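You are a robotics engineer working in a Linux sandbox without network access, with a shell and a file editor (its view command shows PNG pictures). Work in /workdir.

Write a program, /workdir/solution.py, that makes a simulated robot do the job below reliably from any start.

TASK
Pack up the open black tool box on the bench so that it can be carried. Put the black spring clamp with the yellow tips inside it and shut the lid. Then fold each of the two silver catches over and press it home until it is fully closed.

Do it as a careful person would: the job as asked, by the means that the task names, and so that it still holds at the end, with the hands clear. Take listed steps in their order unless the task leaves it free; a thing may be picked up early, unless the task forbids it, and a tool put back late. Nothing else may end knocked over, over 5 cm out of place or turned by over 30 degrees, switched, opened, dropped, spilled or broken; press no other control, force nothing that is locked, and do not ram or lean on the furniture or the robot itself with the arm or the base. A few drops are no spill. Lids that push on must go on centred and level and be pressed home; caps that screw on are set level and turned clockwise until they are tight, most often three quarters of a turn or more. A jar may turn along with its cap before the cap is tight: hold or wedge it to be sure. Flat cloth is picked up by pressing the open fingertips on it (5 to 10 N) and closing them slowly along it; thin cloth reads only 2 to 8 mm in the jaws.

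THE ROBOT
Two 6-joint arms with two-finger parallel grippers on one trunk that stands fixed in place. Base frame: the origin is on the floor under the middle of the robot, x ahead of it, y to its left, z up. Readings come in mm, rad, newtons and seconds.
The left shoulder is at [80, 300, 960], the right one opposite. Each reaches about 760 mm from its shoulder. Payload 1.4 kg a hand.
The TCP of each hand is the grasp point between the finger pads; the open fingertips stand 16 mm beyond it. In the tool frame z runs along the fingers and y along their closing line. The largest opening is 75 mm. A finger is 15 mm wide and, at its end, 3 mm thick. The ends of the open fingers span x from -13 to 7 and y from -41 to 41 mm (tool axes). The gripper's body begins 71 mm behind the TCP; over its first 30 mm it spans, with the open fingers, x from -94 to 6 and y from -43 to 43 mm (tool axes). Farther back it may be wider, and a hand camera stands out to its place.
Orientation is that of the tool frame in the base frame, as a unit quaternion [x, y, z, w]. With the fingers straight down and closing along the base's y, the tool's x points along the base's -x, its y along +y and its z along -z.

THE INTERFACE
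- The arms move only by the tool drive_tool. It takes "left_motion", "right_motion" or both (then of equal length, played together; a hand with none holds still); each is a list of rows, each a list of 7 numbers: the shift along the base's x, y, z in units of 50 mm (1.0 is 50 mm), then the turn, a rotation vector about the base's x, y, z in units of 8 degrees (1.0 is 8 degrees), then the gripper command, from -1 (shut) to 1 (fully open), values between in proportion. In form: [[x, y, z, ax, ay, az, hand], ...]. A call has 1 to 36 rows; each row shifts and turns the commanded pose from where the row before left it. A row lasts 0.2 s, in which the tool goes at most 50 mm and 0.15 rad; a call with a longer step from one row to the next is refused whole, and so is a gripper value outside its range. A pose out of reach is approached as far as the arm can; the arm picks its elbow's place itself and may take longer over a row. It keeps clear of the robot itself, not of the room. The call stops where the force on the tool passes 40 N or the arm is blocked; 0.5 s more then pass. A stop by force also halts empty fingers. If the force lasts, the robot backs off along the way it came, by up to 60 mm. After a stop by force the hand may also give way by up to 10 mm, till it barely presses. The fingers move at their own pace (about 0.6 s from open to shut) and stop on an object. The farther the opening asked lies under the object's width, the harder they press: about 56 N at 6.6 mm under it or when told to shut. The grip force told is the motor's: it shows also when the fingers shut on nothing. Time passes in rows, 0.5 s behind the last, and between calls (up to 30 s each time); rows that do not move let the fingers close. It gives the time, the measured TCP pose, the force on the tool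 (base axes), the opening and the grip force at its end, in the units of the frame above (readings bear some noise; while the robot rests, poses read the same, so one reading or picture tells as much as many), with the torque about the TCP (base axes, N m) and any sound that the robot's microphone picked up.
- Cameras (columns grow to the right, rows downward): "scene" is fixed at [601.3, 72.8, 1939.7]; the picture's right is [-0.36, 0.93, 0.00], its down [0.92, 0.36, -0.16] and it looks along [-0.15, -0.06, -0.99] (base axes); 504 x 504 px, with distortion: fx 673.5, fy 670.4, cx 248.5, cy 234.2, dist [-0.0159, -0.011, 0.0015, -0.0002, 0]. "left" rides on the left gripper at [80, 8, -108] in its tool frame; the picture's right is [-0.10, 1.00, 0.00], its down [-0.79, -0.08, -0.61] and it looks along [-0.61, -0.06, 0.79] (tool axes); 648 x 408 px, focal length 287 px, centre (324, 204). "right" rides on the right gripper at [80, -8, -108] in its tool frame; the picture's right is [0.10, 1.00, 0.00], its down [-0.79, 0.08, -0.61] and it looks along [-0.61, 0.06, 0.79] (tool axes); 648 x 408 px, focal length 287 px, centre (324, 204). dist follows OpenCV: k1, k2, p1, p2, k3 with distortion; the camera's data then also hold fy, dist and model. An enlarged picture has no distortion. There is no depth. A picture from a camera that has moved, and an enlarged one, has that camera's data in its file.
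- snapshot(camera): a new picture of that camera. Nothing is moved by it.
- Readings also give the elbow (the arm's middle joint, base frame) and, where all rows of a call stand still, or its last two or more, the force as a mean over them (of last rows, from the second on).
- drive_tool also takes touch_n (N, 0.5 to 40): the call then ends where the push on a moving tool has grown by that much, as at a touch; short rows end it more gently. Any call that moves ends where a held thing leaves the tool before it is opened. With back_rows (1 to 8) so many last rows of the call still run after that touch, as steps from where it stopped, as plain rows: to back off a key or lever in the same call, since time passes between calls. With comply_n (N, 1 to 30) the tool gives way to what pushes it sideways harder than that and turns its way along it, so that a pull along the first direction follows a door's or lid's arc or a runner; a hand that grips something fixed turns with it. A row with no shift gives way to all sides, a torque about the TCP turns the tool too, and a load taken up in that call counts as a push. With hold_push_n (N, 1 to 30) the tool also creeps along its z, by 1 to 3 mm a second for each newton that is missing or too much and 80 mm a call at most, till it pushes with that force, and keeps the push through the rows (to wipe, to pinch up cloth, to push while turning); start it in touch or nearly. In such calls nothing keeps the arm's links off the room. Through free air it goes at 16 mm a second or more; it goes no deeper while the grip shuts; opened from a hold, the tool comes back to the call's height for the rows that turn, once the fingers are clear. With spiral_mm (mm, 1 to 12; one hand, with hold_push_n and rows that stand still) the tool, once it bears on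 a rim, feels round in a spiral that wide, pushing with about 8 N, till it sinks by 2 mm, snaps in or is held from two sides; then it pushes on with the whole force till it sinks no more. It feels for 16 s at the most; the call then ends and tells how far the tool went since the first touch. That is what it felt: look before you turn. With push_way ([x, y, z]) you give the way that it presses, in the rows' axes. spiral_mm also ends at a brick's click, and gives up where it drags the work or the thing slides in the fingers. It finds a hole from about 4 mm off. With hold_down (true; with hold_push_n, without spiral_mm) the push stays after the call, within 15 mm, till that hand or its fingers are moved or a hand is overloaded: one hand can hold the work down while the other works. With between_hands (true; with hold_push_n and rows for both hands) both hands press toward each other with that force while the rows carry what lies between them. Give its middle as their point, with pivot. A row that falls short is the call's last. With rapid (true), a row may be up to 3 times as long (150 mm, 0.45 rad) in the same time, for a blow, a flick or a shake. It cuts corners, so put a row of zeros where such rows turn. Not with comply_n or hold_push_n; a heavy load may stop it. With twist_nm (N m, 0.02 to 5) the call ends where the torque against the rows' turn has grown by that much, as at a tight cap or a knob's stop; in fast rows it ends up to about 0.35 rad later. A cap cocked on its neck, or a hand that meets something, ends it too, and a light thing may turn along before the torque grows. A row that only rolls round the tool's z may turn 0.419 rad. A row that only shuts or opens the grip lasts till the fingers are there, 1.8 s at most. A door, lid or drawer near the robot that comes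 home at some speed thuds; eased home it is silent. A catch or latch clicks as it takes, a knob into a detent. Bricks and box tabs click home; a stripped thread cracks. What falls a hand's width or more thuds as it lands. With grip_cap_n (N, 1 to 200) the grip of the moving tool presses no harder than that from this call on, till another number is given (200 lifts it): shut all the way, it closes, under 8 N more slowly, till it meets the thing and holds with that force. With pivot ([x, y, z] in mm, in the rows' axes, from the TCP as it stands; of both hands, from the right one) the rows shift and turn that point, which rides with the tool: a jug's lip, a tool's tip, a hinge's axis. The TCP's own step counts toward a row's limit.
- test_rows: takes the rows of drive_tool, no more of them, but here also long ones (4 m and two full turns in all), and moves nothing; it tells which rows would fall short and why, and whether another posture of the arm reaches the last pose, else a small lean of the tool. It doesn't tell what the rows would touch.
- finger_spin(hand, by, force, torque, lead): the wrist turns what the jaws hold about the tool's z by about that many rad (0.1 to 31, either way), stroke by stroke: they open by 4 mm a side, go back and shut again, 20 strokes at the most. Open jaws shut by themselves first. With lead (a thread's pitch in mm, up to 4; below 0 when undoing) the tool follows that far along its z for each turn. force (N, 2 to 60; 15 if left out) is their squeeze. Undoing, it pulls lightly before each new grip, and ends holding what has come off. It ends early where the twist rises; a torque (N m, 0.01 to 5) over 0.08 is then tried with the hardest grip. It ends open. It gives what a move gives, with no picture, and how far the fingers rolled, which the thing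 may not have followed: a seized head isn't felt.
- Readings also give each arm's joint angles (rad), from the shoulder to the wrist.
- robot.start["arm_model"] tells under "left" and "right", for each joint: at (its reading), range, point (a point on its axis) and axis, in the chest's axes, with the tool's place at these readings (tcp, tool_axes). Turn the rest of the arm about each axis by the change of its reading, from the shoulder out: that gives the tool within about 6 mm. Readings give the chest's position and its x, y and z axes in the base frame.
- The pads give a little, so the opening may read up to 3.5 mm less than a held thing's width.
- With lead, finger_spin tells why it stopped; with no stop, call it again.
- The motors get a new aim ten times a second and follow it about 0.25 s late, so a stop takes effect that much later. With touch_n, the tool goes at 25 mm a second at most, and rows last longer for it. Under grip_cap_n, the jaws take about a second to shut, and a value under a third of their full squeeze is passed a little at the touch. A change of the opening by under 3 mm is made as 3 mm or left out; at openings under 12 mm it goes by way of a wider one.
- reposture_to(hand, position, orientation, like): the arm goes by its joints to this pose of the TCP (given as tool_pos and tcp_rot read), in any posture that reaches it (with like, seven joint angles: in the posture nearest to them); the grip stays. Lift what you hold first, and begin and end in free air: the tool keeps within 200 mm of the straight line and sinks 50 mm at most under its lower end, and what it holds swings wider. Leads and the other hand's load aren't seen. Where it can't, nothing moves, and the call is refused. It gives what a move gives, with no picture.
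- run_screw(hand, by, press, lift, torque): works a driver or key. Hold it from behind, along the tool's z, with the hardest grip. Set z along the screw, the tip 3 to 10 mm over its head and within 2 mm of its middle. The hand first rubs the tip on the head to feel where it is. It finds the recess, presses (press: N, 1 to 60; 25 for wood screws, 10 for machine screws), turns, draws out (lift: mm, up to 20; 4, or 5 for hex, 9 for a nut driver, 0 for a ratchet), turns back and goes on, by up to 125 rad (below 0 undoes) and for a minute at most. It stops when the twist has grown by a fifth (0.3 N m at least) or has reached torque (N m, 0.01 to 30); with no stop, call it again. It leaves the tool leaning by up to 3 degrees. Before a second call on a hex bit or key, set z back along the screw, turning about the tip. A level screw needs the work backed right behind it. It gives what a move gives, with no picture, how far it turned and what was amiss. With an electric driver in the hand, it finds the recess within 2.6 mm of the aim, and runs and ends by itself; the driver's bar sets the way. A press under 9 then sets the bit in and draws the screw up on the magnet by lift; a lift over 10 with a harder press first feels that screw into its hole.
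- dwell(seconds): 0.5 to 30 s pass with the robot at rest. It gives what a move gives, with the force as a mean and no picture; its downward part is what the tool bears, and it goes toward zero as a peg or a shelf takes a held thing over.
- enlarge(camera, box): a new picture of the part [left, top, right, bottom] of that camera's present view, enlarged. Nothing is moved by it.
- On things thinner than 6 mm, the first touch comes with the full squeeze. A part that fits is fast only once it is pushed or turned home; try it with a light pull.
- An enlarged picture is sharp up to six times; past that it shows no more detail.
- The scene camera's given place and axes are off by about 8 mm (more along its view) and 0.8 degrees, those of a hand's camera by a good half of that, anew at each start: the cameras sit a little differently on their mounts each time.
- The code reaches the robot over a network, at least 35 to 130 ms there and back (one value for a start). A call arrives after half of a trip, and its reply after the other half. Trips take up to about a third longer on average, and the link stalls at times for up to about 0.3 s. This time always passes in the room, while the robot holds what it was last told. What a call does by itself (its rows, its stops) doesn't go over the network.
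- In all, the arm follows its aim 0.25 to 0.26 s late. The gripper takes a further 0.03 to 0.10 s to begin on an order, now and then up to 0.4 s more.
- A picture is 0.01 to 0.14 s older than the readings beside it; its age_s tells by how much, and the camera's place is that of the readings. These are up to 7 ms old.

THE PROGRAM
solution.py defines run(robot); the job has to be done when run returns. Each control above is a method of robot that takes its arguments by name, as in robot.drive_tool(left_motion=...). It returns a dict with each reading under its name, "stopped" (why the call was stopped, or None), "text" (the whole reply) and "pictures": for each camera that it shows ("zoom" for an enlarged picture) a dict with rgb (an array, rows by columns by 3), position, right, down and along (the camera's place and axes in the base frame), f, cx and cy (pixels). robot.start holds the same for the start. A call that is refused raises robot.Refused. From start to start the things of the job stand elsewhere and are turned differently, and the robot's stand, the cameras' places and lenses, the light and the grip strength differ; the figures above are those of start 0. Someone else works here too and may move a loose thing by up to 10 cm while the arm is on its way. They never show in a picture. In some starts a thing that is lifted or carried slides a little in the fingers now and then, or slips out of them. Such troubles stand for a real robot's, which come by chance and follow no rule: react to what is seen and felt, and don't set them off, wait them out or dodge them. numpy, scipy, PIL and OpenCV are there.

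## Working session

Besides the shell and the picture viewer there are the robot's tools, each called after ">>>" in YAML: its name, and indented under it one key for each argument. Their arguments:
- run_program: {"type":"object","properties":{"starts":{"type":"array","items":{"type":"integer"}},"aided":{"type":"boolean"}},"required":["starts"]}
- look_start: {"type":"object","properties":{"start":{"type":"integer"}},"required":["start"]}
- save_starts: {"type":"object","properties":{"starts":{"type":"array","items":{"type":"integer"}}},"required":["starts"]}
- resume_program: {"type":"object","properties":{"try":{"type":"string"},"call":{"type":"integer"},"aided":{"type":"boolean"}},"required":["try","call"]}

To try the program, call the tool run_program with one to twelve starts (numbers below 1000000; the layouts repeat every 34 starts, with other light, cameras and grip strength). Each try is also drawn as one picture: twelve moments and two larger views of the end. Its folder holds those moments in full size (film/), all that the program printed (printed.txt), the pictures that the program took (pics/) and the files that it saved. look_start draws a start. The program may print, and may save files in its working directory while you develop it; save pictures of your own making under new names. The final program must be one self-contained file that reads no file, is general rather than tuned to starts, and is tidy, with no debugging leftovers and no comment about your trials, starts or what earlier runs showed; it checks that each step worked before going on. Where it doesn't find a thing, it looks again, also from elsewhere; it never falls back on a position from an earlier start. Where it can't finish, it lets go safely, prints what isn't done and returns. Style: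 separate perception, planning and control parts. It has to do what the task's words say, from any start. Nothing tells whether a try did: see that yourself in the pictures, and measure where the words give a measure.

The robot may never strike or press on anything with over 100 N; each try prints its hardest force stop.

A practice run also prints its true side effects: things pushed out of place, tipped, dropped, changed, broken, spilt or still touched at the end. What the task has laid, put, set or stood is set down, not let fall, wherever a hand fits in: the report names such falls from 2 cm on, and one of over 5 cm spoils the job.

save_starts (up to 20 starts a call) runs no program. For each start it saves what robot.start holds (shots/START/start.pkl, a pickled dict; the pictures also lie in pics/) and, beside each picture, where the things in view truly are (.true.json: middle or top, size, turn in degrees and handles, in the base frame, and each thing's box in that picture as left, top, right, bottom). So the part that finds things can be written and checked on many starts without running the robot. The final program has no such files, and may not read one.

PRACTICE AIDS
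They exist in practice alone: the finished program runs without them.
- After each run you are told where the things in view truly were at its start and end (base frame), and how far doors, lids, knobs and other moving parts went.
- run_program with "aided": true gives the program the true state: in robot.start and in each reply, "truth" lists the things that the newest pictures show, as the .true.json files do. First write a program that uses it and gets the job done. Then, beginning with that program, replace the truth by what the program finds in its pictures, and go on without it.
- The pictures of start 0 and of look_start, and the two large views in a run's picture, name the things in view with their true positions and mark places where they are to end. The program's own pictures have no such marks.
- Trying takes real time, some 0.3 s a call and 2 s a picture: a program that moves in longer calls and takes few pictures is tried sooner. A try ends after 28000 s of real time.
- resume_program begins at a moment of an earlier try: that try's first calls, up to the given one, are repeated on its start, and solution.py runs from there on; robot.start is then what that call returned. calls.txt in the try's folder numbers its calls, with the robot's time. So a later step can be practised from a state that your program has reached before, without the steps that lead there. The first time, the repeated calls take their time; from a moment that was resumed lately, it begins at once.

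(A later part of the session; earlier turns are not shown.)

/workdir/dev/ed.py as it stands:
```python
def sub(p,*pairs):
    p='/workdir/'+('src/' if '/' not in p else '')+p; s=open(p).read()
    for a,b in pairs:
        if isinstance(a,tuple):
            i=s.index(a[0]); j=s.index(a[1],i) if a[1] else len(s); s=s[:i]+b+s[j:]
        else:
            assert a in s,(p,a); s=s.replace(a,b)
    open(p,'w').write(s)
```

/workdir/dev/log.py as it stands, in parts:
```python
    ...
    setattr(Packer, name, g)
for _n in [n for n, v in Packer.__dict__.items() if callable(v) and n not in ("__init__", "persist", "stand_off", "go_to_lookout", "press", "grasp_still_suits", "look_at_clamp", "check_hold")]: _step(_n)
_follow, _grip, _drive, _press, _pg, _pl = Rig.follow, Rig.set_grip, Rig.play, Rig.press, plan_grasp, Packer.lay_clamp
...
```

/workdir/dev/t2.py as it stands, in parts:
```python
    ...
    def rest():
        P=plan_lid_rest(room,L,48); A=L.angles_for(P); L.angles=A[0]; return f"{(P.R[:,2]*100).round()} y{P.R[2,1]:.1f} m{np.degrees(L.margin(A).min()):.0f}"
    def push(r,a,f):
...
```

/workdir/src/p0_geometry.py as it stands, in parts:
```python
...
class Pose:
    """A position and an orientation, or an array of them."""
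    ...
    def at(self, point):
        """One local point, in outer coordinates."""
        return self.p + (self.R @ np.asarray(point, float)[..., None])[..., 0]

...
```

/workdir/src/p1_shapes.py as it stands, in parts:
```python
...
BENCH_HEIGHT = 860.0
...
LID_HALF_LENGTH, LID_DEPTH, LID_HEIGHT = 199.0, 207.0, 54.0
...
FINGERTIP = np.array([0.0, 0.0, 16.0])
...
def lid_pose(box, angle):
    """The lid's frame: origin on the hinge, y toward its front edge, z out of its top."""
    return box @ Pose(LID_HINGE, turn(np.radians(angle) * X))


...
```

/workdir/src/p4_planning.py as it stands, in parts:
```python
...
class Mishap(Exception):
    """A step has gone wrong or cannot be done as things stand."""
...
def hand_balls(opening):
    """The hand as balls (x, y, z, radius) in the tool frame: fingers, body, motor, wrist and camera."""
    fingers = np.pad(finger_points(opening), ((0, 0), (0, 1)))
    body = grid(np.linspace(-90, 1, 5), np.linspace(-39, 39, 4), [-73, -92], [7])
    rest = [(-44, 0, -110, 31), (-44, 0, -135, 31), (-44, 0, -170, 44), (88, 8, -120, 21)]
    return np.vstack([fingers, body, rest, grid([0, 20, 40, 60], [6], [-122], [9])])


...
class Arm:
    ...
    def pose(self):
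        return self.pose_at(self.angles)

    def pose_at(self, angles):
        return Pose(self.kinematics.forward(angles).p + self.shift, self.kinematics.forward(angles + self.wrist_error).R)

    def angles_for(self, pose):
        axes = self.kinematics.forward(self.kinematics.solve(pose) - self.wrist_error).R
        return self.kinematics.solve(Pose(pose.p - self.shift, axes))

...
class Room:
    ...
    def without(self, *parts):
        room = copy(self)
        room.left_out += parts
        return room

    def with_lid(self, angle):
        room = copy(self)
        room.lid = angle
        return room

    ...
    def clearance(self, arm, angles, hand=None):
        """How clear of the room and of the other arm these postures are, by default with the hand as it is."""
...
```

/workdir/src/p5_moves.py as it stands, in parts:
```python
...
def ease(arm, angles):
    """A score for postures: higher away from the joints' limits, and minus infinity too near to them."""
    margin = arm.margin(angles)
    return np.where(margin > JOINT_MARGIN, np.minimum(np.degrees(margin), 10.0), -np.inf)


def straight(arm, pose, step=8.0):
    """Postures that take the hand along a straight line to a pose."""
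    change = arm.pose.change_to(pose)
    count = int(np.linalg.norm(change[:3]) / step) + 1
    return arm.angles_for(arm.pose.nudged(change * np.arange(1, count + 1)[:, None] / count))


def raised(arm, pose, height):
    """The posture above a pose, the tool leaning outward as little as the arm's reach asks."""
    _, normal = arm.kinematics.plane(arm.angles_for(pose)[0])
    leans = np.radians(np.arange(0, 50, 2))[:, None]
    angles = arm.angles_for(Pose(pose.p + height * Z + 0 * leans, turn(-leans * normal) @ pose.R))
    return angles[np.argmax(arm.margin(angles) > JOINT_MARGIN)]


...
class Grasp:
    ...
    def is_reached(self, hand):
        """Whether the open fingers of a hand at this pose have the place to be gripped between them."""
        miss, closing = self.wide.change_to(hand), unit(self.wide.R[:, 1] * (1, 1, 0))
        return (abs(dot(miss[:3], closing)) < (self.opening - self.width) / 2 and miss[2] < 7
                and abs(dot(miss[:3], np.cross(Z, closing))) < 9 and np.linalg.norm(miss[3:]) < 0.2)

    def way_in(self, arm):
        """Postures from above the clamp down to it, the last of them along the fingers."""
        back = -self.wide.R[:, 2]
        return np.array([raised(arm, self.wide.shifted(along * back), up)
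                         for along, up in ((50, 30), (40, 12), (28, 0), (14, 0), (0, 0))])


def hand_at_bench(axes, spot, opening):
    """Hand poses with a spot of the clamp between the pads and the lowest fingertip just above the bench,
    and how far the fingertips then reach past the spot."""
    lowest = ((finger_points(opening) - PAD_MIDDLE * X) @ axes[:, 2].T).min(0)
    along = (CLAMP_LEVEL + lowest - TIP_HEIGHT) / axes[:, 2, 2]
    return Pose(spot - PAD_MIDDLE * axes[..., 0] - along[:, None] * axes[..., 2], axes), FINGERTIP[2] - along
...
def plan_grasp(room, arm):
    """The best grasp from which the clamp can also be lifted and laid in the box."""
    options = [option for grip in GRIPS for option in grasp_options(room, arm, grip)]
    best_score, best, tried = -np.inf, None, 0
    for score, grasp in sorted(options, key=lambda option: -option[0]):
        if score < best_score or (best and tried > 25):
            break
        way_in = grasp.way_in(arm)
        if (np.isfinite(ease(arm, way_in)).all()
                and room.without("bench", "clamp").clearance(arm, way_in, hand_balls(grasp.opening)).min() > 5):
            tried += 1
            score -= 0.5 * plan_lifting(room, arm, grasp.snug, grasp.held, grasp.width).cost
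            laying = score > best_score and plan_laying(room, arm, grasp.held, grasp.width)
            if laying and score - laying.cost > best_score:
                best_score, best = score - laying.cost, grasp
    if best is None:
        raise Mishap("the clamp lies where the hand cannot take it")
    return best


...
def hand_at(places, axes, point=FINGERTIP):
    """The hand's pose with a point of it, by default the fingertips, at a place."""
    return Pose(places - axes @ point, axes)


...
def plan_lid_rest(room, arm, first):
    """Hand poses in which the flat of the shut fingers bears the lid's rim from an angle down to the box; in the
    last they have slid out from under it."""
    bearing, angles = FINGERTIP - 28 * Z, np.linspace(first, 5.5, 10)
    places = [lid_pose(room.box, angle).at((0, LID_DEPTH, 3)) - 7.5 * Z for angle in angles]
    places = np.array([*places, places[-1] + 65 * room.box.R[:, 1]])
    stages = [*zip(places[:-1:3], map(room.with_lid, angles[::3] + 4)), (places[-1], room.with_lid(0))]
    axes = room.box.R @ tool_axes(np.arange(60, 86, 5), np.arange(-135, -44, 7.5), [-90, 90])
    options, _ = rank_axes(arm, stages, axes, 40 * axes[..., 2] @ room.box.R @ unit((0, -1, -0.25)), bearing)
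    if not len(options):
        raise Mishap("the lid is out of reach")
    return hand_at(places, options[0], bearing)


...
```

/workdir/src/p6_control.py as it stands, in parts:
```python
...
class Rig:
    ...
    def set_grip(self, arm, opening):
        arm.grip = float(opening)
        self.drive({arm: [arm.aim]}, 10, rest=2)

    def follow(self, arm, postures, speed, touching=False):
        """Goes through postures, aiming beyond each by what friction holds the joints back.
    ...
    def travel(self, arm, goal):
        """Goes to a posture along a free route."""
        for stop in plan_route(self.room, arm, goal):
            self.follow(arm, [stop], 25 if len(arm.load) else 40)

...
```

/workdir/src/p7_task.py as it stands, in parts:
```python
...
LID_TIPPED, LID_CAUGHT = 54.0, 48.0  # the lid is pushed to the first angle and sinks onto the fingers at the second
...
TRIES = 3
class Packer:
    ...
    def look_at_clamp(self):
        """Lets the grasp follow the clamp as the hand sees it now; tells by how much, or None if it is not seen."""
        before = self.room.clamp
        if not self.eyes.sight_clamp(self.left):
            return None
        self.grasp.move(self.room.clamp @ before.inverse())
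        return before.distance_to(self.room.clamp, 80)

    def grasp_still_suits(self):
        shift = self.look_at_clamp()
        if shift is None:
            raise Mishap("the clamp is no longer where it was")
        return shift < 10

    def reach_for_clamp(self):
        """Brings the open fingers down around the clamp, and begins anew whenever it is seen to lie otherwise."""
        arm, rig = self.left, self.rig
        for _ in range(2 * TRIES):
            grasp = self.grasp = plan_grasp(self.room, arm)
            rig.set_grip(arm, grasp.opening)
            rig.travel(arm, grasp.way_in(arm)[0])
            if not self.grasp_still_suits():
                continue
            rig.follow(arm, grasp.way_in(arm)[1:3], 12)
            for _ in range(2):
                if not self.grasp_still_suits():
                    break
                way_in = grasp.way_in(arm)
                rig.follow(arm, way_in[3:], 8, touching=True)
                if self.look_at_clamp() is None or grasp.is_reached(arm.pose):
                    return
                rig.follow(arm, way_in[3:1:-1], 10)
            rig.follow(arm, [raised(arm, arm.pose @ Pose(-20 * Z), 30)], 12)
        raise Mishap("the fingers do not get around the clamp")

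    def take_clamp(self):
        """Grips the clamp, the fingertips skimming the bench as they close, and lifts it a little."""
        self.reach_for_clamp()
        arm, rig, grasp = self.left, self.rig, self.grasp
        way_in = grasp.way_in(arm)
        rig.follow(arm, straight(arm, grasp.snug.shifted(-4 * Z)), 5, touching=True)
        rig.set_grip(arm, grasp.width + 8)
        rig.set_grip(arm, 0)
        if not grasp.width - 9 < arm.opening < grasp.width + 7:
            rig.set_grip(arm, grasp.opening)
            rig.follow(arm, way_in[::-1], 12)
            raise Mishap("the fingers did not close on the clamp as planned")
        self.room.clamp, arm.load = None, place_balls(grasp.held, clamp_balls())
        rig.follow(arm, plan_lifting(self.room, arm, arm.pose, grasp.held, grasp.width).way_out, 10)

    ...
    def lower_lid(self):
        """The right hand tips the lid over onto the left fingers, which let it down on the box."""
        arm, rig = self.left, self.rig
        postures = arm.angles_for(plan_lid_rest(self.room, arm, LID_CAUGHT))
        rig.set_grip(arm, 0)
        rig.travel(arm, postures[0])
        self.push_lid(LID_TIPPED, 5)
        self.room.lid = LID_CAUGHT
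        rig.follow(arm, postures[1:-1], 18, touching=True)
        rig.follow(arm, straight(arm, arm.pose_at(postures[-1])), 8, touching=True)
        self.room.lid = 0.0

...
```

```bash
cd /workdir/dev && cat > /tmp/e3.py <<'EOF'
from ed import sub
sub('p5_moves.py',
 ('''Hand poses in which the flat of the shut fingers bears the lid's rim from an angle down to the box; in the
    last they have slid out from under it."""
    bearing, angles = FINGERTIP - 28 * Z, np.linspace(first, 5.5, 10)
    places = [lid_pose(room.box, angle).at((0, LID_DEPTH, 3)) - 7.5 * Z for angle in angles]
    places = np.array([*places, places[-1] + 65 * room.box.R[:, 1]])
    stages = [*zip(places[:-1:3], map(room.with_lid, angles[::3] + 4)), (places[-1], room.with_lid(0))]
''','''Hand poses in which the flat of the shut fingers bears the lid's rim from an angle nearly down to the box,
    and hand poses in which they slide out from under it."""
    bearing, angles = FINGERTIP - 28 * Z, np.linspace(first, 8, 10)
    down = np.array([lid_pose(room.box, angle).at((0, LID_DEPTH, 3)) - 7.5 * Z for angle in angles])
    out = down[-1] + np.arange(6, 67, 12)[:, None] * (room.box.R @ (0, 1, -0.15))
    stages = [*zip(down[::3], map(room.with_lid, angles[::3] + 4)), (out[-1], room.with_lid(0))]
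'''),
 ("    return hand_at(places, options[0], bearing)\n","    return hand_at(down, options[0], bearing), hand_at(out, options[0], bearing)\n"),
 ('''                         for along, up in ((50, 30), (40, 12), (28, 0), (14, 0), (0, 0))])
''','''                         for along, up in ((50, 30), (40, 12), (28, 0), (14, 0), (0, 0))])

    def is_open_to(self, room, arm):
        """Whether the way in lies within the arm's reach and is clear."""
        way_in = self.way_in(arm)
        return (np.isfinite(ease(arm, way_in)).all()
                and room.without("bench", "clamp").clearance(arm, way_in, hand_balls(self.opening)).min() > 5)
'''),
 ('''        way_in = grasp.way_in(arm)
        if (np.isfinite(ease(arm, way_in)).all()
                and room.without("bench", "clamp").clearance(arm, way_in, hand_balls(grasp.opening)).min() > 5):
''','''        if grasp.is_open_to(room, arm):
'''),
)
sub('p7_task.py',
 (('    def grasp_still_suits','    def take_clamp'),'''    def reach_for_clamp(self):
        """Brings the open fingers down around the clamp, and begins anew whenever it is seen to lie otherwise."""
        arm, rig = self.left, self.rig
        for _ in range(2 * TRIES):
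            self.grasp = plan_grasp(self.room, arm)
            rig.set_grip(arm, self.grasp.opening)
            rig.travel(arm, self.grasp.way_in(arm)[0])
            if self.home_in():
                return
            if arm.pose.p[2] < BENCH_HEIGHT + 65:
                rig.follow(arm, [raised(arm, arm.pose @ Pose(-20 * Z), 30)], 12)
        raise Mishap("the fingers do not get around the clamp")

    def home_in(self):
        """Sinks toward the clamp from one look to the next; tells whether the fingers have got around it."""
        arm, rig, grasp = self.left, self.rig, self.grasp
        for look in range(2 * TRIES):
            shift = self.look_at_clamp()
            if shift is None:
                raise Mishap("the clamp is no longer where it was")
            if shift > 22 or shift > 10 and not grasp.is_open_to(self.room, arm):
                break
            way_in = grasp.way_in(arm)
            if look == 0 or shift > 10:
                rig.follow(arm, way_in[1:3], 12)
                continue
            rig.follow(arm, way_in[3:], 8, touching=True)
            if self.look_at_clamp() is None or grasp.is_reached(arm.pose):
                return True
            rig.follow(arm, way_in[3:1:-1], 10)
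        return False

'''),
 ('''        postures = arm.angles_for(plan_lid_rest(self.room, arm, LID_CAUGHT))
        rig.set_grip(arm, 0)
        rig.travel(arm, postures[0])
''','''        down, out = map(arm.angles_for, plan_lid_rest(self.room, arm, LID_CAUGHT))
        rig.set_grip(arm, 0)
        rig.travel(arm, down[0])
'''),
 ('''        rig.follow(arm, postures[1:-1], 18, touching=True)
        rig.follow(arm, straight(arm, arm.pose_at(postures[-1])), 8, touching=True)
''','''        rig.follow(arm, down[1:], 18, touching=True)
        rig.follow(arm, out, 8, touching=True)
'''),
)
sub('dev/log.py',('"grasp_still_suits",','"home_in",'))
sub('dev/t2.py',("P=plan_lid_rest(room,L,48);","P=plan_lid_rest(room,L,48)[0];"))
EOF
PYTHONPATH=. python3 /tmp/e3.py && python3 t.py 3 && timeout 20 python3 t2.py | head -2; cd .. && ./build.sh dev/log.py; grep -B3 -A6 "no longer" runs/025_start2/dbg.txt | sed 's/TRUE box.*100.0\]//; s/, ([0-9., ]*), ([0-9., ]*)\]/]/' | cut -c1-170 | head -14
```

```text
3 site [ 8. -0.] lean 0 tilt 42 skew 0 gap 23 lift 0.0 lay 1.5 0 4.3
510 25 -3 rest [ 13. -96. -26.] y-1.0 m12|push [ 32.  91. -26.] m10|p55 [ 43.  56. -71.] m10|p4 [ 35.  35. -87.] m7|c0 -0.96 1.8 0.96 1.8|c1 -0.92 4.3 0.96 4.3 5
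510 25 4 rest [ 13. -96. -26.] y-1.0 m16|push [ 32.  91. -26.] m11|p55 [ 43.  56. -71.] m11|p4 [ 35.  35. -87.] m10|c0 -0.96 1.7 0.96 1.8|c1 -0.92 4.3 0.96 4.3 6
    [11] follow l at [ 29. 232.  45.] err [-1.1  0.1 -3.7] 0.5d F [-8.  1. -0.] w 32 
  [12/p6] sight_box left -> False lid 105.0 [(0.96, 31)] hand+=[0. 0. 0. 0. 0. 0.]  clamp err [-3.8 -3.5 -0.3] 0.1s
  [12/p6] sight_clamp left -> False [(0.96, 31)] hand+=[0. 0. 0. 0. 0. 0.]  clamp err [-3.8 -3.5 -0.3] 0.9s
  raised in reach_for_clamp: Mishap('the clamp is no longer where it was')
  raised in take_clamp: Mishap('the clamp is no longer where it was')
  raised in stow_clamp: Mishap('the clamp is no longer where it was')
[12] draw_back
    [13] follow l at [ 12. 239.  91.] err [-0.5  1.4 -1.1] 0.5d F [ 6. -2.  1.] w 32 touch
[13] stow_clamp
[13] find_clamp
[13] take_bearings left
    [14] follow l at [-140.  335.  249.] err [-0.8  1.8  1.8] 0.3d F [4. 1. 4.] w 32 Traceback (most recent call last):
  File "/workdir/dev/t2.py", line 26, in <module>
    print(bx,by,we,'|'.join(out),round(time.time()-t),flush=True)
    ~~~~~^^^^^^^^^^^^^^^^^^^^^^^^^^^^^^^^^^^^^^^^^^^^^^^^^^^^^^^^
BrokenPipeError: [Errno 32] Broken pipe
Exception ignored on flushing sys.stdout:
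BrokenPipeError: [Errno 32] Broken pipe
```

>>> run_program:
  starts: [13,15,16,17,18,19,20,22]
  aided: true

```text
start 13: the program ran to its end; ended at 234 s after 118 calls; force stops 0; side effects: none; picture: runs/026_start13/film.png
truly, at the start (base frame, mm): spring clamp middle [611.0, 239.0, 872.0], turned -64.0 degrees; tool box middle [620.0, 15.0, 921.0], turned 180.0 degrees; tool box lid middle [620.0, -159.0, 1079.0], turned to 105.0 degrees (shut 0.0, open 105.0); tool box left catch middle [732.0, 155.0, 939.0], turned to 100.0 degrees (shut 0.0, open 100.0); tool box right catch middle [508.0, 155.0, 939.0], turned to 100.0 degrees (shut 0.0, open 100.0); a tuning peg middle [533.0, -315.0, 939.0], turned to -0.0 degrees (shut -180.0, open 180.0); microfibre cloth middle [465.0, -457.0, 863.0], its own corners [[537.0, -537.0, 863.0], [544.0, -390.0, 866.0], [397.0, -380.0, 866.0], [390.0, -527.0, 864.0]], 100% lying open; b tuning peg middle [647.0, -315.0, 939.0], turned to -90.0 degrees (shut -180.0, open 180.0); top e tuning peg middle [647.0, -365.0, 939.0], turned to 0.0 degrees (shut -180.0, open 180.0); cork neck rest middle [590.0, -530.0, 893.0], turned 90.0 degrees; marker pen middle [780.0, 200.0, 869.0], turned 90.0 degrees
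truly, at the end (base frame, mm): tool box middle [629.0, 15.0, 921.0], turned -179.0 degrees; tool box lid middle [629.0, 18.0, 1026.0], turned to -0.0 degrees (shut 0.0, open 105.0); tool box left catch middle [738.0, 130.0, 986.0], turned to 0.0 degrees (shut 0.0, open 100.0); tool box right catch middle [514.0, 125.0, 986.0], turned to 0.0 degrees (shut 0.0, open 100.0); d tuning peg middle [533.0, -265.0, 939.0], turned to 90.0 degrees (shut -180.0, open 180.0); a tuning peg middle [533.0, -315.0, 939.0], turned to -0.0 degrees (shut -180.0, open 180.0); low e tuning peg middle [533.0, -365.0, 939.0], turned to -180.0 degrees (shut -180.0, open 180.0); marker pen middle [780.0, 200.0, 869.0], turned 90.0 degrees; g tuning peg middle [647.0, -265.0, 939.0], turned to 0.0 degrees (shut -180.0, open 180.0); b tuning peg middle [647.0, -315.0, 939.0], turned to -90.0 degrees (shut -180.0, open 180.0)
truly, parts that move: tool box lid turns from 0 (shut) to 105 (open) degrees: 105 at the start, -0 to 105 on the way, -0 at the end; tool box left catch turns from 0 (shut) to 100 (open) degrees: 100 at the start, -0 to 100 on the way, 0 at the end; tool box right catch turns from 0 (shut) to 100 (open) degrees: 100 at the start, 0 to 100 on the way, 0 at the end; a tuning peg turns from -180 (shut) to 180 (open) degrees: -0 at the start, -0 to -0 on the way, -0 at the end; b tuning peg turns from -180 (shut) to 180 (open) degrees: -90 at the start, -90 to -90 on the way, -90 at the end; top e tuning peg turns from -180 (shut) to 180 (open) degrees: 0 at the start, 0 to 0 on the way, 0 at the end; low e tuning peg turns from -180 (shut) to 180 (open) degrees: -180 at the start, -180 to -180 on the way, -180 at the end; label printer lid turns from 0 (shut) to 95 (open)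 degrees: -0 at the start, -0 to -0 on the way, -0 at the end

start 15: the program ran to its end; ended at 232 s after 123 calls; force stops 0; side effects: none; picture: runs/026_start15/film.png
truly, at the start (base frame, mm): spring clamp middle [523.0, 221.0, 872.0], turned 165.0 degrees; tool box middle [520.0, 15.0, 921.0], turned 180.0 degrees; tool box lid middle [520.0, -159.0, 1079.0], turned to 105.0 degrees (shut 0.0, open 105.0); tool box left catch middle [632.0, 155.0, 939.0], turned to 100.0 degrees (shut 0.0, open 100.0); tool box right catch middle [408.0, 155.0, 939.0], turned to 100.0 degrees (shut 0.0, open 100.0); microfibre cloth middle [365.0, -457.0, 863.0], its own corners [[437.0, -537.0, 863.0], [444.0, -390.0, 866.0], [297.0, -380.0, 866.0], [290.0, -527.0, 864.0]], 100% lying open; b tuning peg middle [547.0, -315.0, 939.0], turned to -90.0 degrees (shut -180.0, open 180.0); top e tuning peg middle [547.0, -365.0, 939.0], turned to 0.0 degrees (shut -180.0, open 180.0); cork neck rest middle [490.0, -530.0, 893.0], turned 90.0 degrees; marker pen middle [680.0, 200.0, 869.0], turned 90.0 degrees
truly, at the end (base frame, mm): tool box middle [528.0, 16.0, 922.0], turned -179.0 degrees; tool box lid middle [528.0, 20.0, 1026.0], turned to -0.0 degrees (shut 0.0, open 105.0); tool box left catch middle [638.0, 131.0, 986.0], turned to 0.0 degrees (shut 0.0, open 100.0); tool box right catch middle [414.0, 128.0, 986.0], turned to 0.0 degrees (shut 0.0, open 100.0); d tuning peg middle [433.0, -265.0, 939.0], turned to 90.0 degrees (shut -180.0, open 180.0); a tuning peg middle [433.0, -315.0, 939.0], turned to -0.0 degrees (shut -180.0, open 180.0); low e tuning peg middle [433.0, -365.0, 939.0], turned to -180.0 degrees (shut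 -180.0, open 180.0); g tuning peg middle [547.0, -265.0, 939.0], turned to 0.0 degrees (shut -180.0, open 180.0); b tuning peg middle [547.0, -315.0, 939.0], turned to -90.0 degrees (shut -180.0, open 180.0); marker pen middle [680.0, 200.0, 869.0], turned 90.0 degrees; microfibre cloth middle [365.0, -457.0, 863.0], its own corners [[437.0, -537.0, 863.0], [444.0, -390.0, 866.0], [297.0, -380.0, 866.0], [290.0, -527.0, 864.0]], 100% lying open; top e tuning peg middle [547.0, -365.0, 939.0], turned to 0.0 degrees (shut -180.0, open 180.0)
truly, parts that move: tool box lid turns from 0 (shut) to 105 (open) degrees: 105 at the start, -0 to 105 on the way, -0 at the end; tool box left catch turns from 0 (shut) to 100 (open) degrees: 100 at the start, -0 to 100 on the way, 0 at the end; tool box right catch turns from 0 (shut) to 100 (open) degrees: 100 at the start, -0 to 100 on the way, 0 at the end; b tuning peg turns from -180 (shut) to 180 (open) degrees: -90 at the start, -90 to -90 on the way, -90 at the end; top e tuning peg turns from -180 (shut) to 180 (open) degrees: 0 at the start, 0 to 0 on the way, 0 at the end; low e tuning peg turns from -180 (shut) to 180 (open) degrees: -180 at the start, -180 to -180 on the way, -180 at the end; a tuning peg turns from -180 (shut) to 180 (open) degrees: -0 at the start, -0 to -0 on the way, -0 at the end; label printer lid turns from 0 (shut) to 95 (open) degrees: -0 at the start, -0 to -0 on the way, -0 at the end

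start 16: the program ran to its end; ended at 301 s after 138 calls; force stops 0; side effects: none; picture: runs/026_start16/film.png
truly, at the start (base frame, mm): spring clamp middle [597.0, 141.0, 872.0], turned -160.0 degrees; tool box middle [570.0, -35.0, 921.0], turned 180.0 degrees; tool box lid middle [570.0, -209.0, 1079.0], turned to 105.0 degrees (shut 0.0, open 105.0); tool box left catch middle [682.0, 105.0, 939.0], turned to 100.0 degrees (shut 0.0, open 100.0); tool box right catch middle [458.0, 105.0, 939.0], turned to 100.0 degrees (shut 0.0, open 100.0); d tuning peg middle [483.0, -315.0, 939.0], turned to 90.0 degrees (shut -180.0, open 180.0); a tuning peg middle [483.0, -365.0, 939.0], turned to -0.0 degrees (shut -180.0, open 180.0); microfibre cloth middle [415.0, -507.0, 863.0], its own corners [[487.0, -587.0, 863.0], [494.0, -440.0, 866.0], [347.0, -430.0, 866.0], [340.0, -577.0, 864.0]], 100% lying open; g tuning peg middle [597.0, -315.0, 939.0], turned to 0.0 degrees (shut -180.0, open 180.0); b tuning peg middle [597.0, -365.0, 939.0], turned to -90.0 degrees (shut -180.0, open 180.0); cork neck rest middle [540.0, -580.0, 893.0], turned 90.0 degrees; marker pen middle [730.0, 150.0, 869.0], turned 90.0 degrees
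truly, at the end (base frame, mm): tool box middle [577.0, -32.0, 921.0], turned -179.0 degrees; tool box lid middle [577.0, -28.0, 1026.0], turned to -0.0 degrees (shut 0.0, open 105.0); tool box left catch middle [687.0, 82.0, 986.0], turned to 0.0 degrees (shut 0.0, open 100.0); tool box right catch middle [463.0, 80.0, 986.0], turned to 0.0 degrees (shut 0.0, open 100.0); d tuning peg middle [483.0, -315.0, 939.0], turned to 90.0 degrees (shut -180.0, open 180.0); a tuning peg middle [483.0, -365.0, 939.0], turned to -0.0 degrees (shut -180.0, open 180.0); marker pen middle [730.0, 150.0, 869.0], turned 90.0 degrees; g tuning peg middle [597.0, -315.0, 939.0], turned to 0.0 degrees (shut -180.0, open 180.0); b tuning peg middle [597.0, -365.0, 939.0], turned to -90.0 degrees (shut -180.0, open 180.0)
truly, parts that move: tool box lid turns from 0 (shut) to 105 (open) degrees: 105 at the start, -0 to 105 on the way, -0 at the end; tool box left catch turns from 0 (shut) to 100 (open) degrees: 100 at the start, -0 to 100 on the way, 0 at the end; tool box right catch turns from 0 (shut) to 100 (open) degrees: 100 at the start, -0 to 100 on the way, 0 at the end; d tuning peg turns from -180 (shut) to 180 (open) degrees: 90 at the start, 90 to 90 on the way, 90 at the end; a tuning peg turns from -180 (shut) to 180 (open) degrees: -0 at the start, -0 to -0 on the way, -0 at the end; g tuning peg turns from -180 (shut) to 180 (open) degrees: 0 at the start, 0 to 0 on the way, 0 at the end; b tuning peg turns from -180 (shut) to 180 (open) degrees: -90 at the start, -90 to -90 on the way, -90 at the end; label printer lid turns from 0 (shut) to 95 (open) degrees: -0 at the start, -0 to -0 on the way, -0 at the end

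start 17: the program ran to its end; ended at 287 s after 123 calls; force stops 0; side effects: none; picture: runs/026_start17/film.png
truly, at the start (base frame, mm): spring clamp middle [521.0, 219.0, 872.0], turned 30.0 degrees; tool box middle [570.0, 15.0, 921.0], turned 180.0 degrees; tool box lid middle [570.0, -159.0, 1079.0], turned to 105.0 degrees (shut 0.0, open 105.0); tool box left catch middle [682.0, 155.0, 939.0], turned to 100.0 degrees (shut 0.0, open 100.0); tool box right catch middle [458.0, 155.0, 939.0], turned to 100.0 degrees (shut 0.0, open 100.0); a tuning peg middle [483.0, -315.0, 939.0], turned to -0.0 degrees (shut -180.0, open 180.0); d tuning peg middle [483.0, -265.0, 939.0], turned to 90.0 degrees (shut -180.0, open 180.0); microfibre cloth middle [415.0, -457.0, 863.0], its own corners [[487.0, -537.0, 863.0], [494.0, -390.0, 866.0], [347.0, -380.0, 866.0], [340.0, -527.0, 864.0]], 100% lying open; low e tuning peg middle [483.0, -365.0, 939.0], turned to -180.0 degrees (shut -180.0, open 180.0); b tuning peg middle [597.0, -315.0, 939.0], turned to -90.0 degrees (shut -180.0, open 180.0); g tuning peg middle [597.0, -265.0, 939.0], turned to 0.0 degrees (shut -180.0, open 180.0); top e tuning peg middle [597.0, -365.0, 939.0], turned to 0.0 degrees (shut -180.0, open 180.0); cork neck rest middle [540.0, -530.0, 893.0], turned 90.0 degrees; marker pen middle [730.0, 200.0, 869.0], turned 90.0 degrees
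truly, at the end (base frame, mm): tool box middle [579.0, 16.0, 921.0], turned -180.0 degrees; tool box lid middle [579.0, 20.0, 1026.0], turned to -0.0 degrees (shut 0.0, open 105.0); tool box left catch middle [690.0, 130.0, 986.0], turned to 0.0 degrees (shut 0.0, open 100.0); tool box right catch middle [466.0, 128.0, 986.0], turned to 0.0 degrees (shut 0.0, open 100.0); d tuning peg middle [483.0, -265.0, 939.0], turned to 90.0 degrees (shut -180.0, open 180.0); a tuning peg middle [483.0, -315.0, 939.0], turned to -0.0 degrees (shut -180.0, open 180.0); low e tuning peg middle [483.0, -365.0, 939.0], turned to -180.0 degrees (shut -180.0, open 180.0); g tuning peg middle [597.0, -265.0, 939.0], turned to 0.0 degrees (shut -180.0, open 180.0); b tuning peg middle [597.0, -315.0, 939.0], turned to -90.0 degrees (shut -180.0, open 180.0); top e tuning peg middle [597.0, -365.0, 939.0], turned to 0.0 degrees (shut -180.0, open 180.0); marker pen middle [730.0, 200.0, 869.0], turned 90.0 degrees; microfibre cloth middle [415.0, -457.0, 863.0], its own corners [[487.0, -537.0, 863.0], [494.0, -390.0, 866.0], [347.0, -380.0, 866.0], [340.0, -527.0, 864.0]], 100% lying open
truly, parts that move: tool box lid turns from 0 (shut) to 105 (open) degrees: 105 at the start, -0 to 105 on the way, -0 at the end; tool box left catch turns from 0 (shut) to 100 (open) degrees: 100 at the start, -0 to 100 on the way, 0 at the end; tool box right catch turns from 0 (shut) to 100 (open) degrees: 100 at the start, 0 to 100 on the way, 0 at the end; a tuning peg turns from -180 (shut) to 180 (open) degrees: -0 at the start, -0 to -0 on the way, -0 at the end; d tuning peg turns from -180 (shut) to 180 (open) degrees: 90 at the start, 90 to 90 on the way, 90 at the end; low e tuning peg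 turns from -180 (shut) to 180 (open) degrees: -180 at the start, -180 to -180 on the way, -180 at the end; b tuning peg turns from -180 (shut) to 180 (open) degrees: -90 at the start, -90 to -90 on the way, -90 at the end; g tuning peg turns from -180 (shut) to 180 (open) degrees: 0 at the start, 0 to 0 on the way, 0 at the end

start 18: the program ran to its end; ended at 256 s after 125 calls; force stops 0; side effects: none; picture: runs/026_start18/film.png
truly, at the start (base frame, mm): spring clamp middle [641.0, 174.0, 872.0], turned 8.0 degrees; tool box middle [620.0, -35.0, 921.0], turned 180.0 degrees; tool box lid middle [620.0, -209.0, 1079.0], turned to 105.0 degrees (shut 0.0, open 105.0); tool box left catch middle [732.0, 105.0, 939.0], turned to 100.0 degrees (shut 0.0, open 100.0); tool box right catch middle [508.0, 105.0, 939.0], turned to 100.0 degrees (shut 0.0, open 100.0); a tuning peg middle [533.0, -365.0, 939.0], turned to -0.0 degrees (shut -180.0, open 180.0); low e tuning peg middle [533.0, -415.0, 939.0], turned to -180.0 degrees (shut -180.0, open 180.0); microfibre cloth middle [465.0, -507.0, 863.0], its own corners [[537.0, -587.0, 863.0], [544.0, -440.0, 866.0], [397.0, -430.0, 866.0], [390.0, -577.0, 864.0]], 100% lying open; b tuning peg middle [647.0, -365.0, 939.0], turned to -90.0 degrees (shut -180.0, open 180.0); top e tuning peg middle [647.0, -415.0, 939.0], turned to 0.0 degrees (shut -180.0, open 180.0); cork neck rest middle [590.0, -580.0, 893.0], turned 90.0 degrees; label printer plug middle [750.0, -180.0, 872.0], turned 90.0 degrees; marker pen middle [780.0, 150.0, 869.0], turned 90.0 degrees
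truly, at the end (base frame, mm): tool box middle [630.0, -33.0, 922.0], turned -180.0 degrees; tool box lid middle [630.0, -30.0, 1026.0], turned to -0.0 degrees (shut 0.0, open 105.0); tool box left catch middle [742.0, 80.0, 986.0], turned to 0.0 degrees (shut 0.0, open 100.0); tool box right catch middle [518.0, 79.0, 986.0], turned to 0.0 degrees (shut 0.0, open 100.0); d tuning peg middle [533.0, -315.0, 939.0], turned to 90.0 degrees (shut -180.0, open 180.0); a tuning peg middle [533.0, -365.0, 939.0], turned to -0.0 degrees (shut -180.0, open 180.0); low e tuning peg middle [533.0, -415.0, 939.0], turned to -180.0 degrees (shut -180.0, open 180.0); marker pen middle [780.0, 150.0, 869.0], turned 90.0 degrees; g tuning peg middle [647.0, -315.0, 939.0], turned to 0.0 degrees (shut -180.0, open 180.0); b tuning peg middle [647.0, -365.0, 939.0], turned to -90.0 degrees (shut -180.0, open 180.0)
truly, parts that move: tool box lid turns from 0 (shut) to 105 (open) degrees: 105 at the start, -0 to 105 on the way, -0 at the end; tool box left catch turns from 0 (shut) to 100 (open) degrees: 100 at the start, -0 to 100 on the way, 0 at the end; tool box right catch turns from 0 (shut) to 100 (open) degrees: 100 at the start, 0 to 100 on the way, 0 at the end; a tuning peg turns from -180 (shut) to 180 (open) degrees: -0 at the start, -0 to -0 on the way, -0 at the end; low e tuning peg turns from -180 (shut) to 180 (open) degrees: -180 at the start, -180 to -180 on the way, -180 at the end; b tuning peg turns from -180 (shut) to 180 (open) degrees: -90 at the start, -90 to -90 on the way, -90 at the end; top e tuning peg turns from -180 (shut) to 180 (open) degrees: 0 at the start, 0 to 0 on the way, 0 at the end; d tuning peg turns from -180 (shut) to 180 (open) degrees: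 90 at the start, 90 to 90 on the way, 90 at the end

start 19: the program ran to its end; ended at 367 s after 180 calls; force stops 0; side effects: none; picture: runs/026_start19/film.png
truly, at the start (base frame, mm): spring clamp middle [674.0, 254.0, 873.0], turned -176.0 degrees; tool box middle [620.0, 15.0, 921.0], turned 180.0 degrees; tool box lid middle [620.0, -159.0, 1079.0], turned to 105.0 degrees (shut 0.0, open 105.0); tool box left catch middle [732.0, 155.0, 939.0], turned to 100.0 degrees (shut 0.0, open 100.0); tool box right catch middle [508.0, 155.0, 939.0], turned to 100.0 degrees (shut 0.0, open 100.0); a tuning peg middle [533.0, -315.0, 939.0], turned to -0.0 degrees (shut -180.0, open 180.0); microfibre cloth middle [465.0, -457.0, 863.0], its own corners [[537.0, -537.0, 863.0], [544.0, -390.0, 866.0], [397.0, -380.0, 866.0], [390.0, -527.0, 864.0]], 100% lying open; b tuning peg middle [647.0, -315.0, 939.0], turned to -90.0 degrees (shut -180.0, open 180.0); top e tuning peg middle [647.0, -365.0, 939.0], turned to 0.0 degrees (shut -180.0, open 180.0); cork neck rest middle [590.0, -530.0, 893.0], turned 90.0 degrees; marker pen middle [780.0, 200.0, 869.0], turned 90.0 degrees
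truly, at the end (base frame, mm): tool box middle [625.0, 16.0, 921.0], turned 179.0 degrees; tool box lid middle [625.0, 19.0, 1026.0], turned to -0.0 degrees (shut 0.0, open 105.0); tool box left catch middle [738.0, 127.0, 986.0], turned to 0.0 degrees (shut 0.0, open 100.0); tool box right catch middle [514.0, 129.0, 986.0], turned to 0.0 degrees (shut 0.0, open 100.0); d tuning peg middle [533.0, -265.0, 939.0], turned to 90.0 degrees (shut -180.0, open 180.0); a tuning peg middle [533.0, -315.0, 939.0], turned to -0.0 degrees (shut -180.0, open 180.0); low e tuning peg middle [533.0, -365.0, 939.0], turned to -180.0 degrees (shut -180.0, open 180.0); marker pen middle [780.0, 200.0, 869.0], turned 90.0 degrees; g tuning peg middle [647.0, -265.0, 939.0], turned to 0.0 degrees (shut -180.0, open 180.0); b tuning peg middle [647.0, -315.0, 939.0], turned to -90.0 degrees (shut -180.0, open 180.0)
truly, parts that move: tool box lid turns from 0 (shut) to 105 (open) degrees: 105 at the start, -0 to 105 on the way, -0 at the end; tool box left catch turns from 0 (shut) to 100 (open) degrees: 100 at the start, -0 to 100 on the way, 0 at the end; tool box right catch turns from 0 (shut) to 100 (open) degrees: 100 at the start, -0 to 100 on the way, 0 at the end; a tuning peg turns from -180 (shut) to 180 (open) degrees: -0 at the start, -0 to -0 on the way, -0 at the end; b tuning peg turns from -180 (shut) to 180 (open) degrees: -90 at the start, -90 to -90 on the way, -90 at the end; top e tuning peg turns from -180 (shut) to 180 (open) degrees: 0 at the start, 0 to 0 on the way, 0 at the end; guitar low e string slides from 0 (shut) to 3 (open) mm: -0 at the start, -0 to -0 on the way, -0 at the end; guitar a string slides from 0 (shut) to 3 (open) mm: -0 at the start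, -0 to -0 on the way, -0 at the end

start 20: the program ran to its end; ended at 223 s after 106 calls; force stops 0; side effects: none; picture: runs/026_start20/film.png
truly, at the start (base frame, mm): spring clamp middle [609.0, 168.0, 872.0], turned -74.0 degrees; tool box middle [620.0, -35.0, 921.0], turned 180.0 degrees; tool box lid middle [620.0, -209.0, 1079.0], turned to 105.0 degrees (shut 0.0, open 105.0); tool box left catch middle [732.0, 105.0, 939.0], turned to 100.0 degrees (shut 0.0, open 100.0); tool box right catch middle [508.0, 105.0, 939.0], turned to 100.0 degrees (shut 0.0, open 100.0); low e tuning peg middle [533.0, -415.0, 939.0], turned to -180.0 degrees (shut -180.0, open 180.0); microfibre cloth middle [465.0, -507.0, 863.0], its own corners [[537.0, -587.0, 863.0], [544.0, -440.0, 866.0], [397.0, -430.0, 866.0], [390.0, -577.0, 864.0]], 100% lying open; top e tuning peg middle [647.0, -415.0, 939.0], turned to 0.0 degrees (shut -180.0, open 180.0); cork neck rest middle [590.0, -580.0, 893.0], turned 90.0 degrees; plectrum middle [429.0, -639.0, 861.0], turned -130.0 degrees; label printer plug middle [750.0, -180.0, 872.0], turned 90.0 degrees; plectrum middle [461.0, -678.0, 861.0], turned 160.0 degrees; marker pen middle [780.0, 150.0, 869.0], turned 90.0 degrees; plectrum middle [432.0, -720.0, 861.0], turned 90.0 degrees
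truly, at the end (base frame, mm): tool box middle [627.0, -34.0, 921.0], turned -179.0 degrees; tool box lid middle [627.0, -31.0, 1026.0], turned to -0.0 degrees (shut 0.0, open 105.0); tool box left catch middle [738.0, 79.0, 986.0], turned to 0.0 degrees (shut 0.0, open 100.0); tool box right catch middle [514.0, 77.0, 986.0], turned to 0.0 degrees (shut 0.0, open 100.0); d tuning peg middle [533.0, -315.0, 939.0], turned to 90.0 degrees (shut -180.0, open 180.0); a tuning peg middle [533.0, -365.0, 939.0], turned to -0.0 degrees (shut -180.0, open 180.0); marker pen middle [780.0, 150.0, 869.0], turned 90.0 degrees; low e tuning peg middle [533.0, -415.0, 939.0], turned to -180.0 degrees (shut -180.0, open 180.0); g tuning peg middle [647.0, -315.0, 939.0], turned to 0.0 degrees (shut -180.0, open 180.0)
truly, parts that move: tool box lid turns from 0 (shut) to 105 (open) degrees: 105 at the start, -0 to 105 on the way, -0 at the end; tool box left catch turns from 0 (shut) to 100 (open) degrees: 100 at the start, 0 to 100 on the way, 0 at the end; tool box right catch turns from 0 (shut) to 100 (open) degrees: 100 at the start, -0 to 100 on the way, 0 at the end; low e tuning peg turns from -180 (shut) to 180 (open) degrees: -180 at the start, -180 to -180 on the way, -180 at the end; top e tuning peg turns from -180 (shut) to 180 (open) degrees: 0 at the start, 0 to 0 on the way, 0 at the end; d tuning peg turns from -180 (shut) to 180 (open) degrees: 90 at the start, 90 to 90 on the way, 90 at the end; a tuning peg turns from -180 (shut) to 180 (open) degrees: -0 at the start, -0 to -0 on the way, -0 at the end; g tuning peg turns from -180 (shut) to 180 (open) degrees: 0 at the start, 0 to 0 on the way, 0 at the end

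start 22: the program ran to its end; ended at 230 s after 112 calls; force stops 0; side effects: none; picture: runs/026_start22/film.png
truly, at the start (base frame, mm): spring clamp middle [474.0, 155.0, 872.0], turned 15.0 degrees; tool box middle [520.0, -35.0, 921.0], turned 180.0 degrees; tool box lid middle [520.0, -209.0, 1079.0], turned to 105.0 degrees (shut 0.0, open 105.0); tool box left catch middle [632.0, 105.0, 939.0], turned to 100.0 degrees (shut 0.0, open 100.0); tool box right catch middle [408.0, 105.0, 939.0], turned to 100.0 degrees (shut 0.0, open 100.0); a tuning peg middle [433.0, -365.0, 939.0], turned to -0.0 degrees (shut -180.0, open 180.0); low e tuning peg middle [433.0, -415.0, 939.0], turned to -180.0 degrees (shut -180.0, open 180.0); microfibre cloth middle [365.0, -507.0, 863.0], its own corners [[437.0, -587.0, 863.0], [444.0, -440.0, 866.0], [297.0, -430.0, 866.0], [290.0, -577.0, 864.0]], 100% lying open; g tuning peg middle [547.0, -315.0, 939.0], turned to 0.0 degrees (shut -180.0, open 180.0); b tuning peg middle [547.0, -365.0, 939.0], turned to -90.0 degrees (shut -180.0, open 180.0); top e tuning peg middle [547.0, -415.0, 939.0], turned to 0.0 degrees (shut -180.0, open 180.0); marker pen middle [680.0, 150.0, 869.0], turned 90.0 degrees; cork neck rest middle [490.0, -580.0, 893.0], turned 90.0 degrees
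truly, at the end (base frame, mm): tool box middle [526.0, -33.0, 921.0], turned 180.0 degrees; tool box lid middle [526.0, -29.0, 1026.0], turned to -0.0 degrees (shut 0.0, open 105.0); tool box left catch middle [638.0, 80.0, 986.0], turned to 0.0 degrees (shut 0.0, open 100.0); tool box right catch middle [414.0, 80.0, 986.0], turned to 0.0 degrees (shut 0.0, open 100.0); d tuning peg middle [433.0, -315.0, 939.0], turned to 90.0 degrees (shut -180.0, open 180.0); a tuning peg middle [433.0, -365.0, 939.0], turned to -0.0 degrees (shut -180.0, open 180.0); low e tuning peg middle [433.0, -415.0, 939.0], turned to -180.0 degrees (shut -180.0, open 180.0); marker pen middle [680.0, 150.0, 869.0], turned 90.0 degrees; g tuning peg middle [547.0, -315.0, 939.0], turned to 0.0 degrees (shut -180.0, open 180.0); b tuning peg middle [547.0, -365.0, 939.0], turned to -90.0 degrees (shut -180.0, open 180.0)
truly, parts that move: tool box lid turns from 0 (shut) to 105 (open) degrees: 105 at the start, -0 to 105 on the way, -0 at the end; tool box left catch turns from 0 (shut) to 100 (open) degrees: 100 at the start, -0 to 100 on the way, 0 at the end; tool box right catch turns from 0 (shut) to 100 (open) degrees: 100 at the start, -0 to 100 on the way, 0 at the end; a tuning peg turns from -180 (shut) to 180 (open) degrees: -0 at the start, -0 to -0 on the way, -0 at the end; low e tuning peg turns from -180 (shut) to 180 (open) degrees: -180 at the start, -180 to -180 on the way, -180 at the end; g tuning peg turns from -180 (shut) to 180 (open) degrees: 0 at the start, 0 to 0 on the way, 0 at the end; b tuning peg turns from -180 (shut) to 180 (open) degrees: -90 at the start, -90 to -90 on the way, -90 at the end; top e tuning peg turns from -180 (shut) to 180 (open) degrees: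 0 at the start, 0 to 0 on the way, 0 at the end
```

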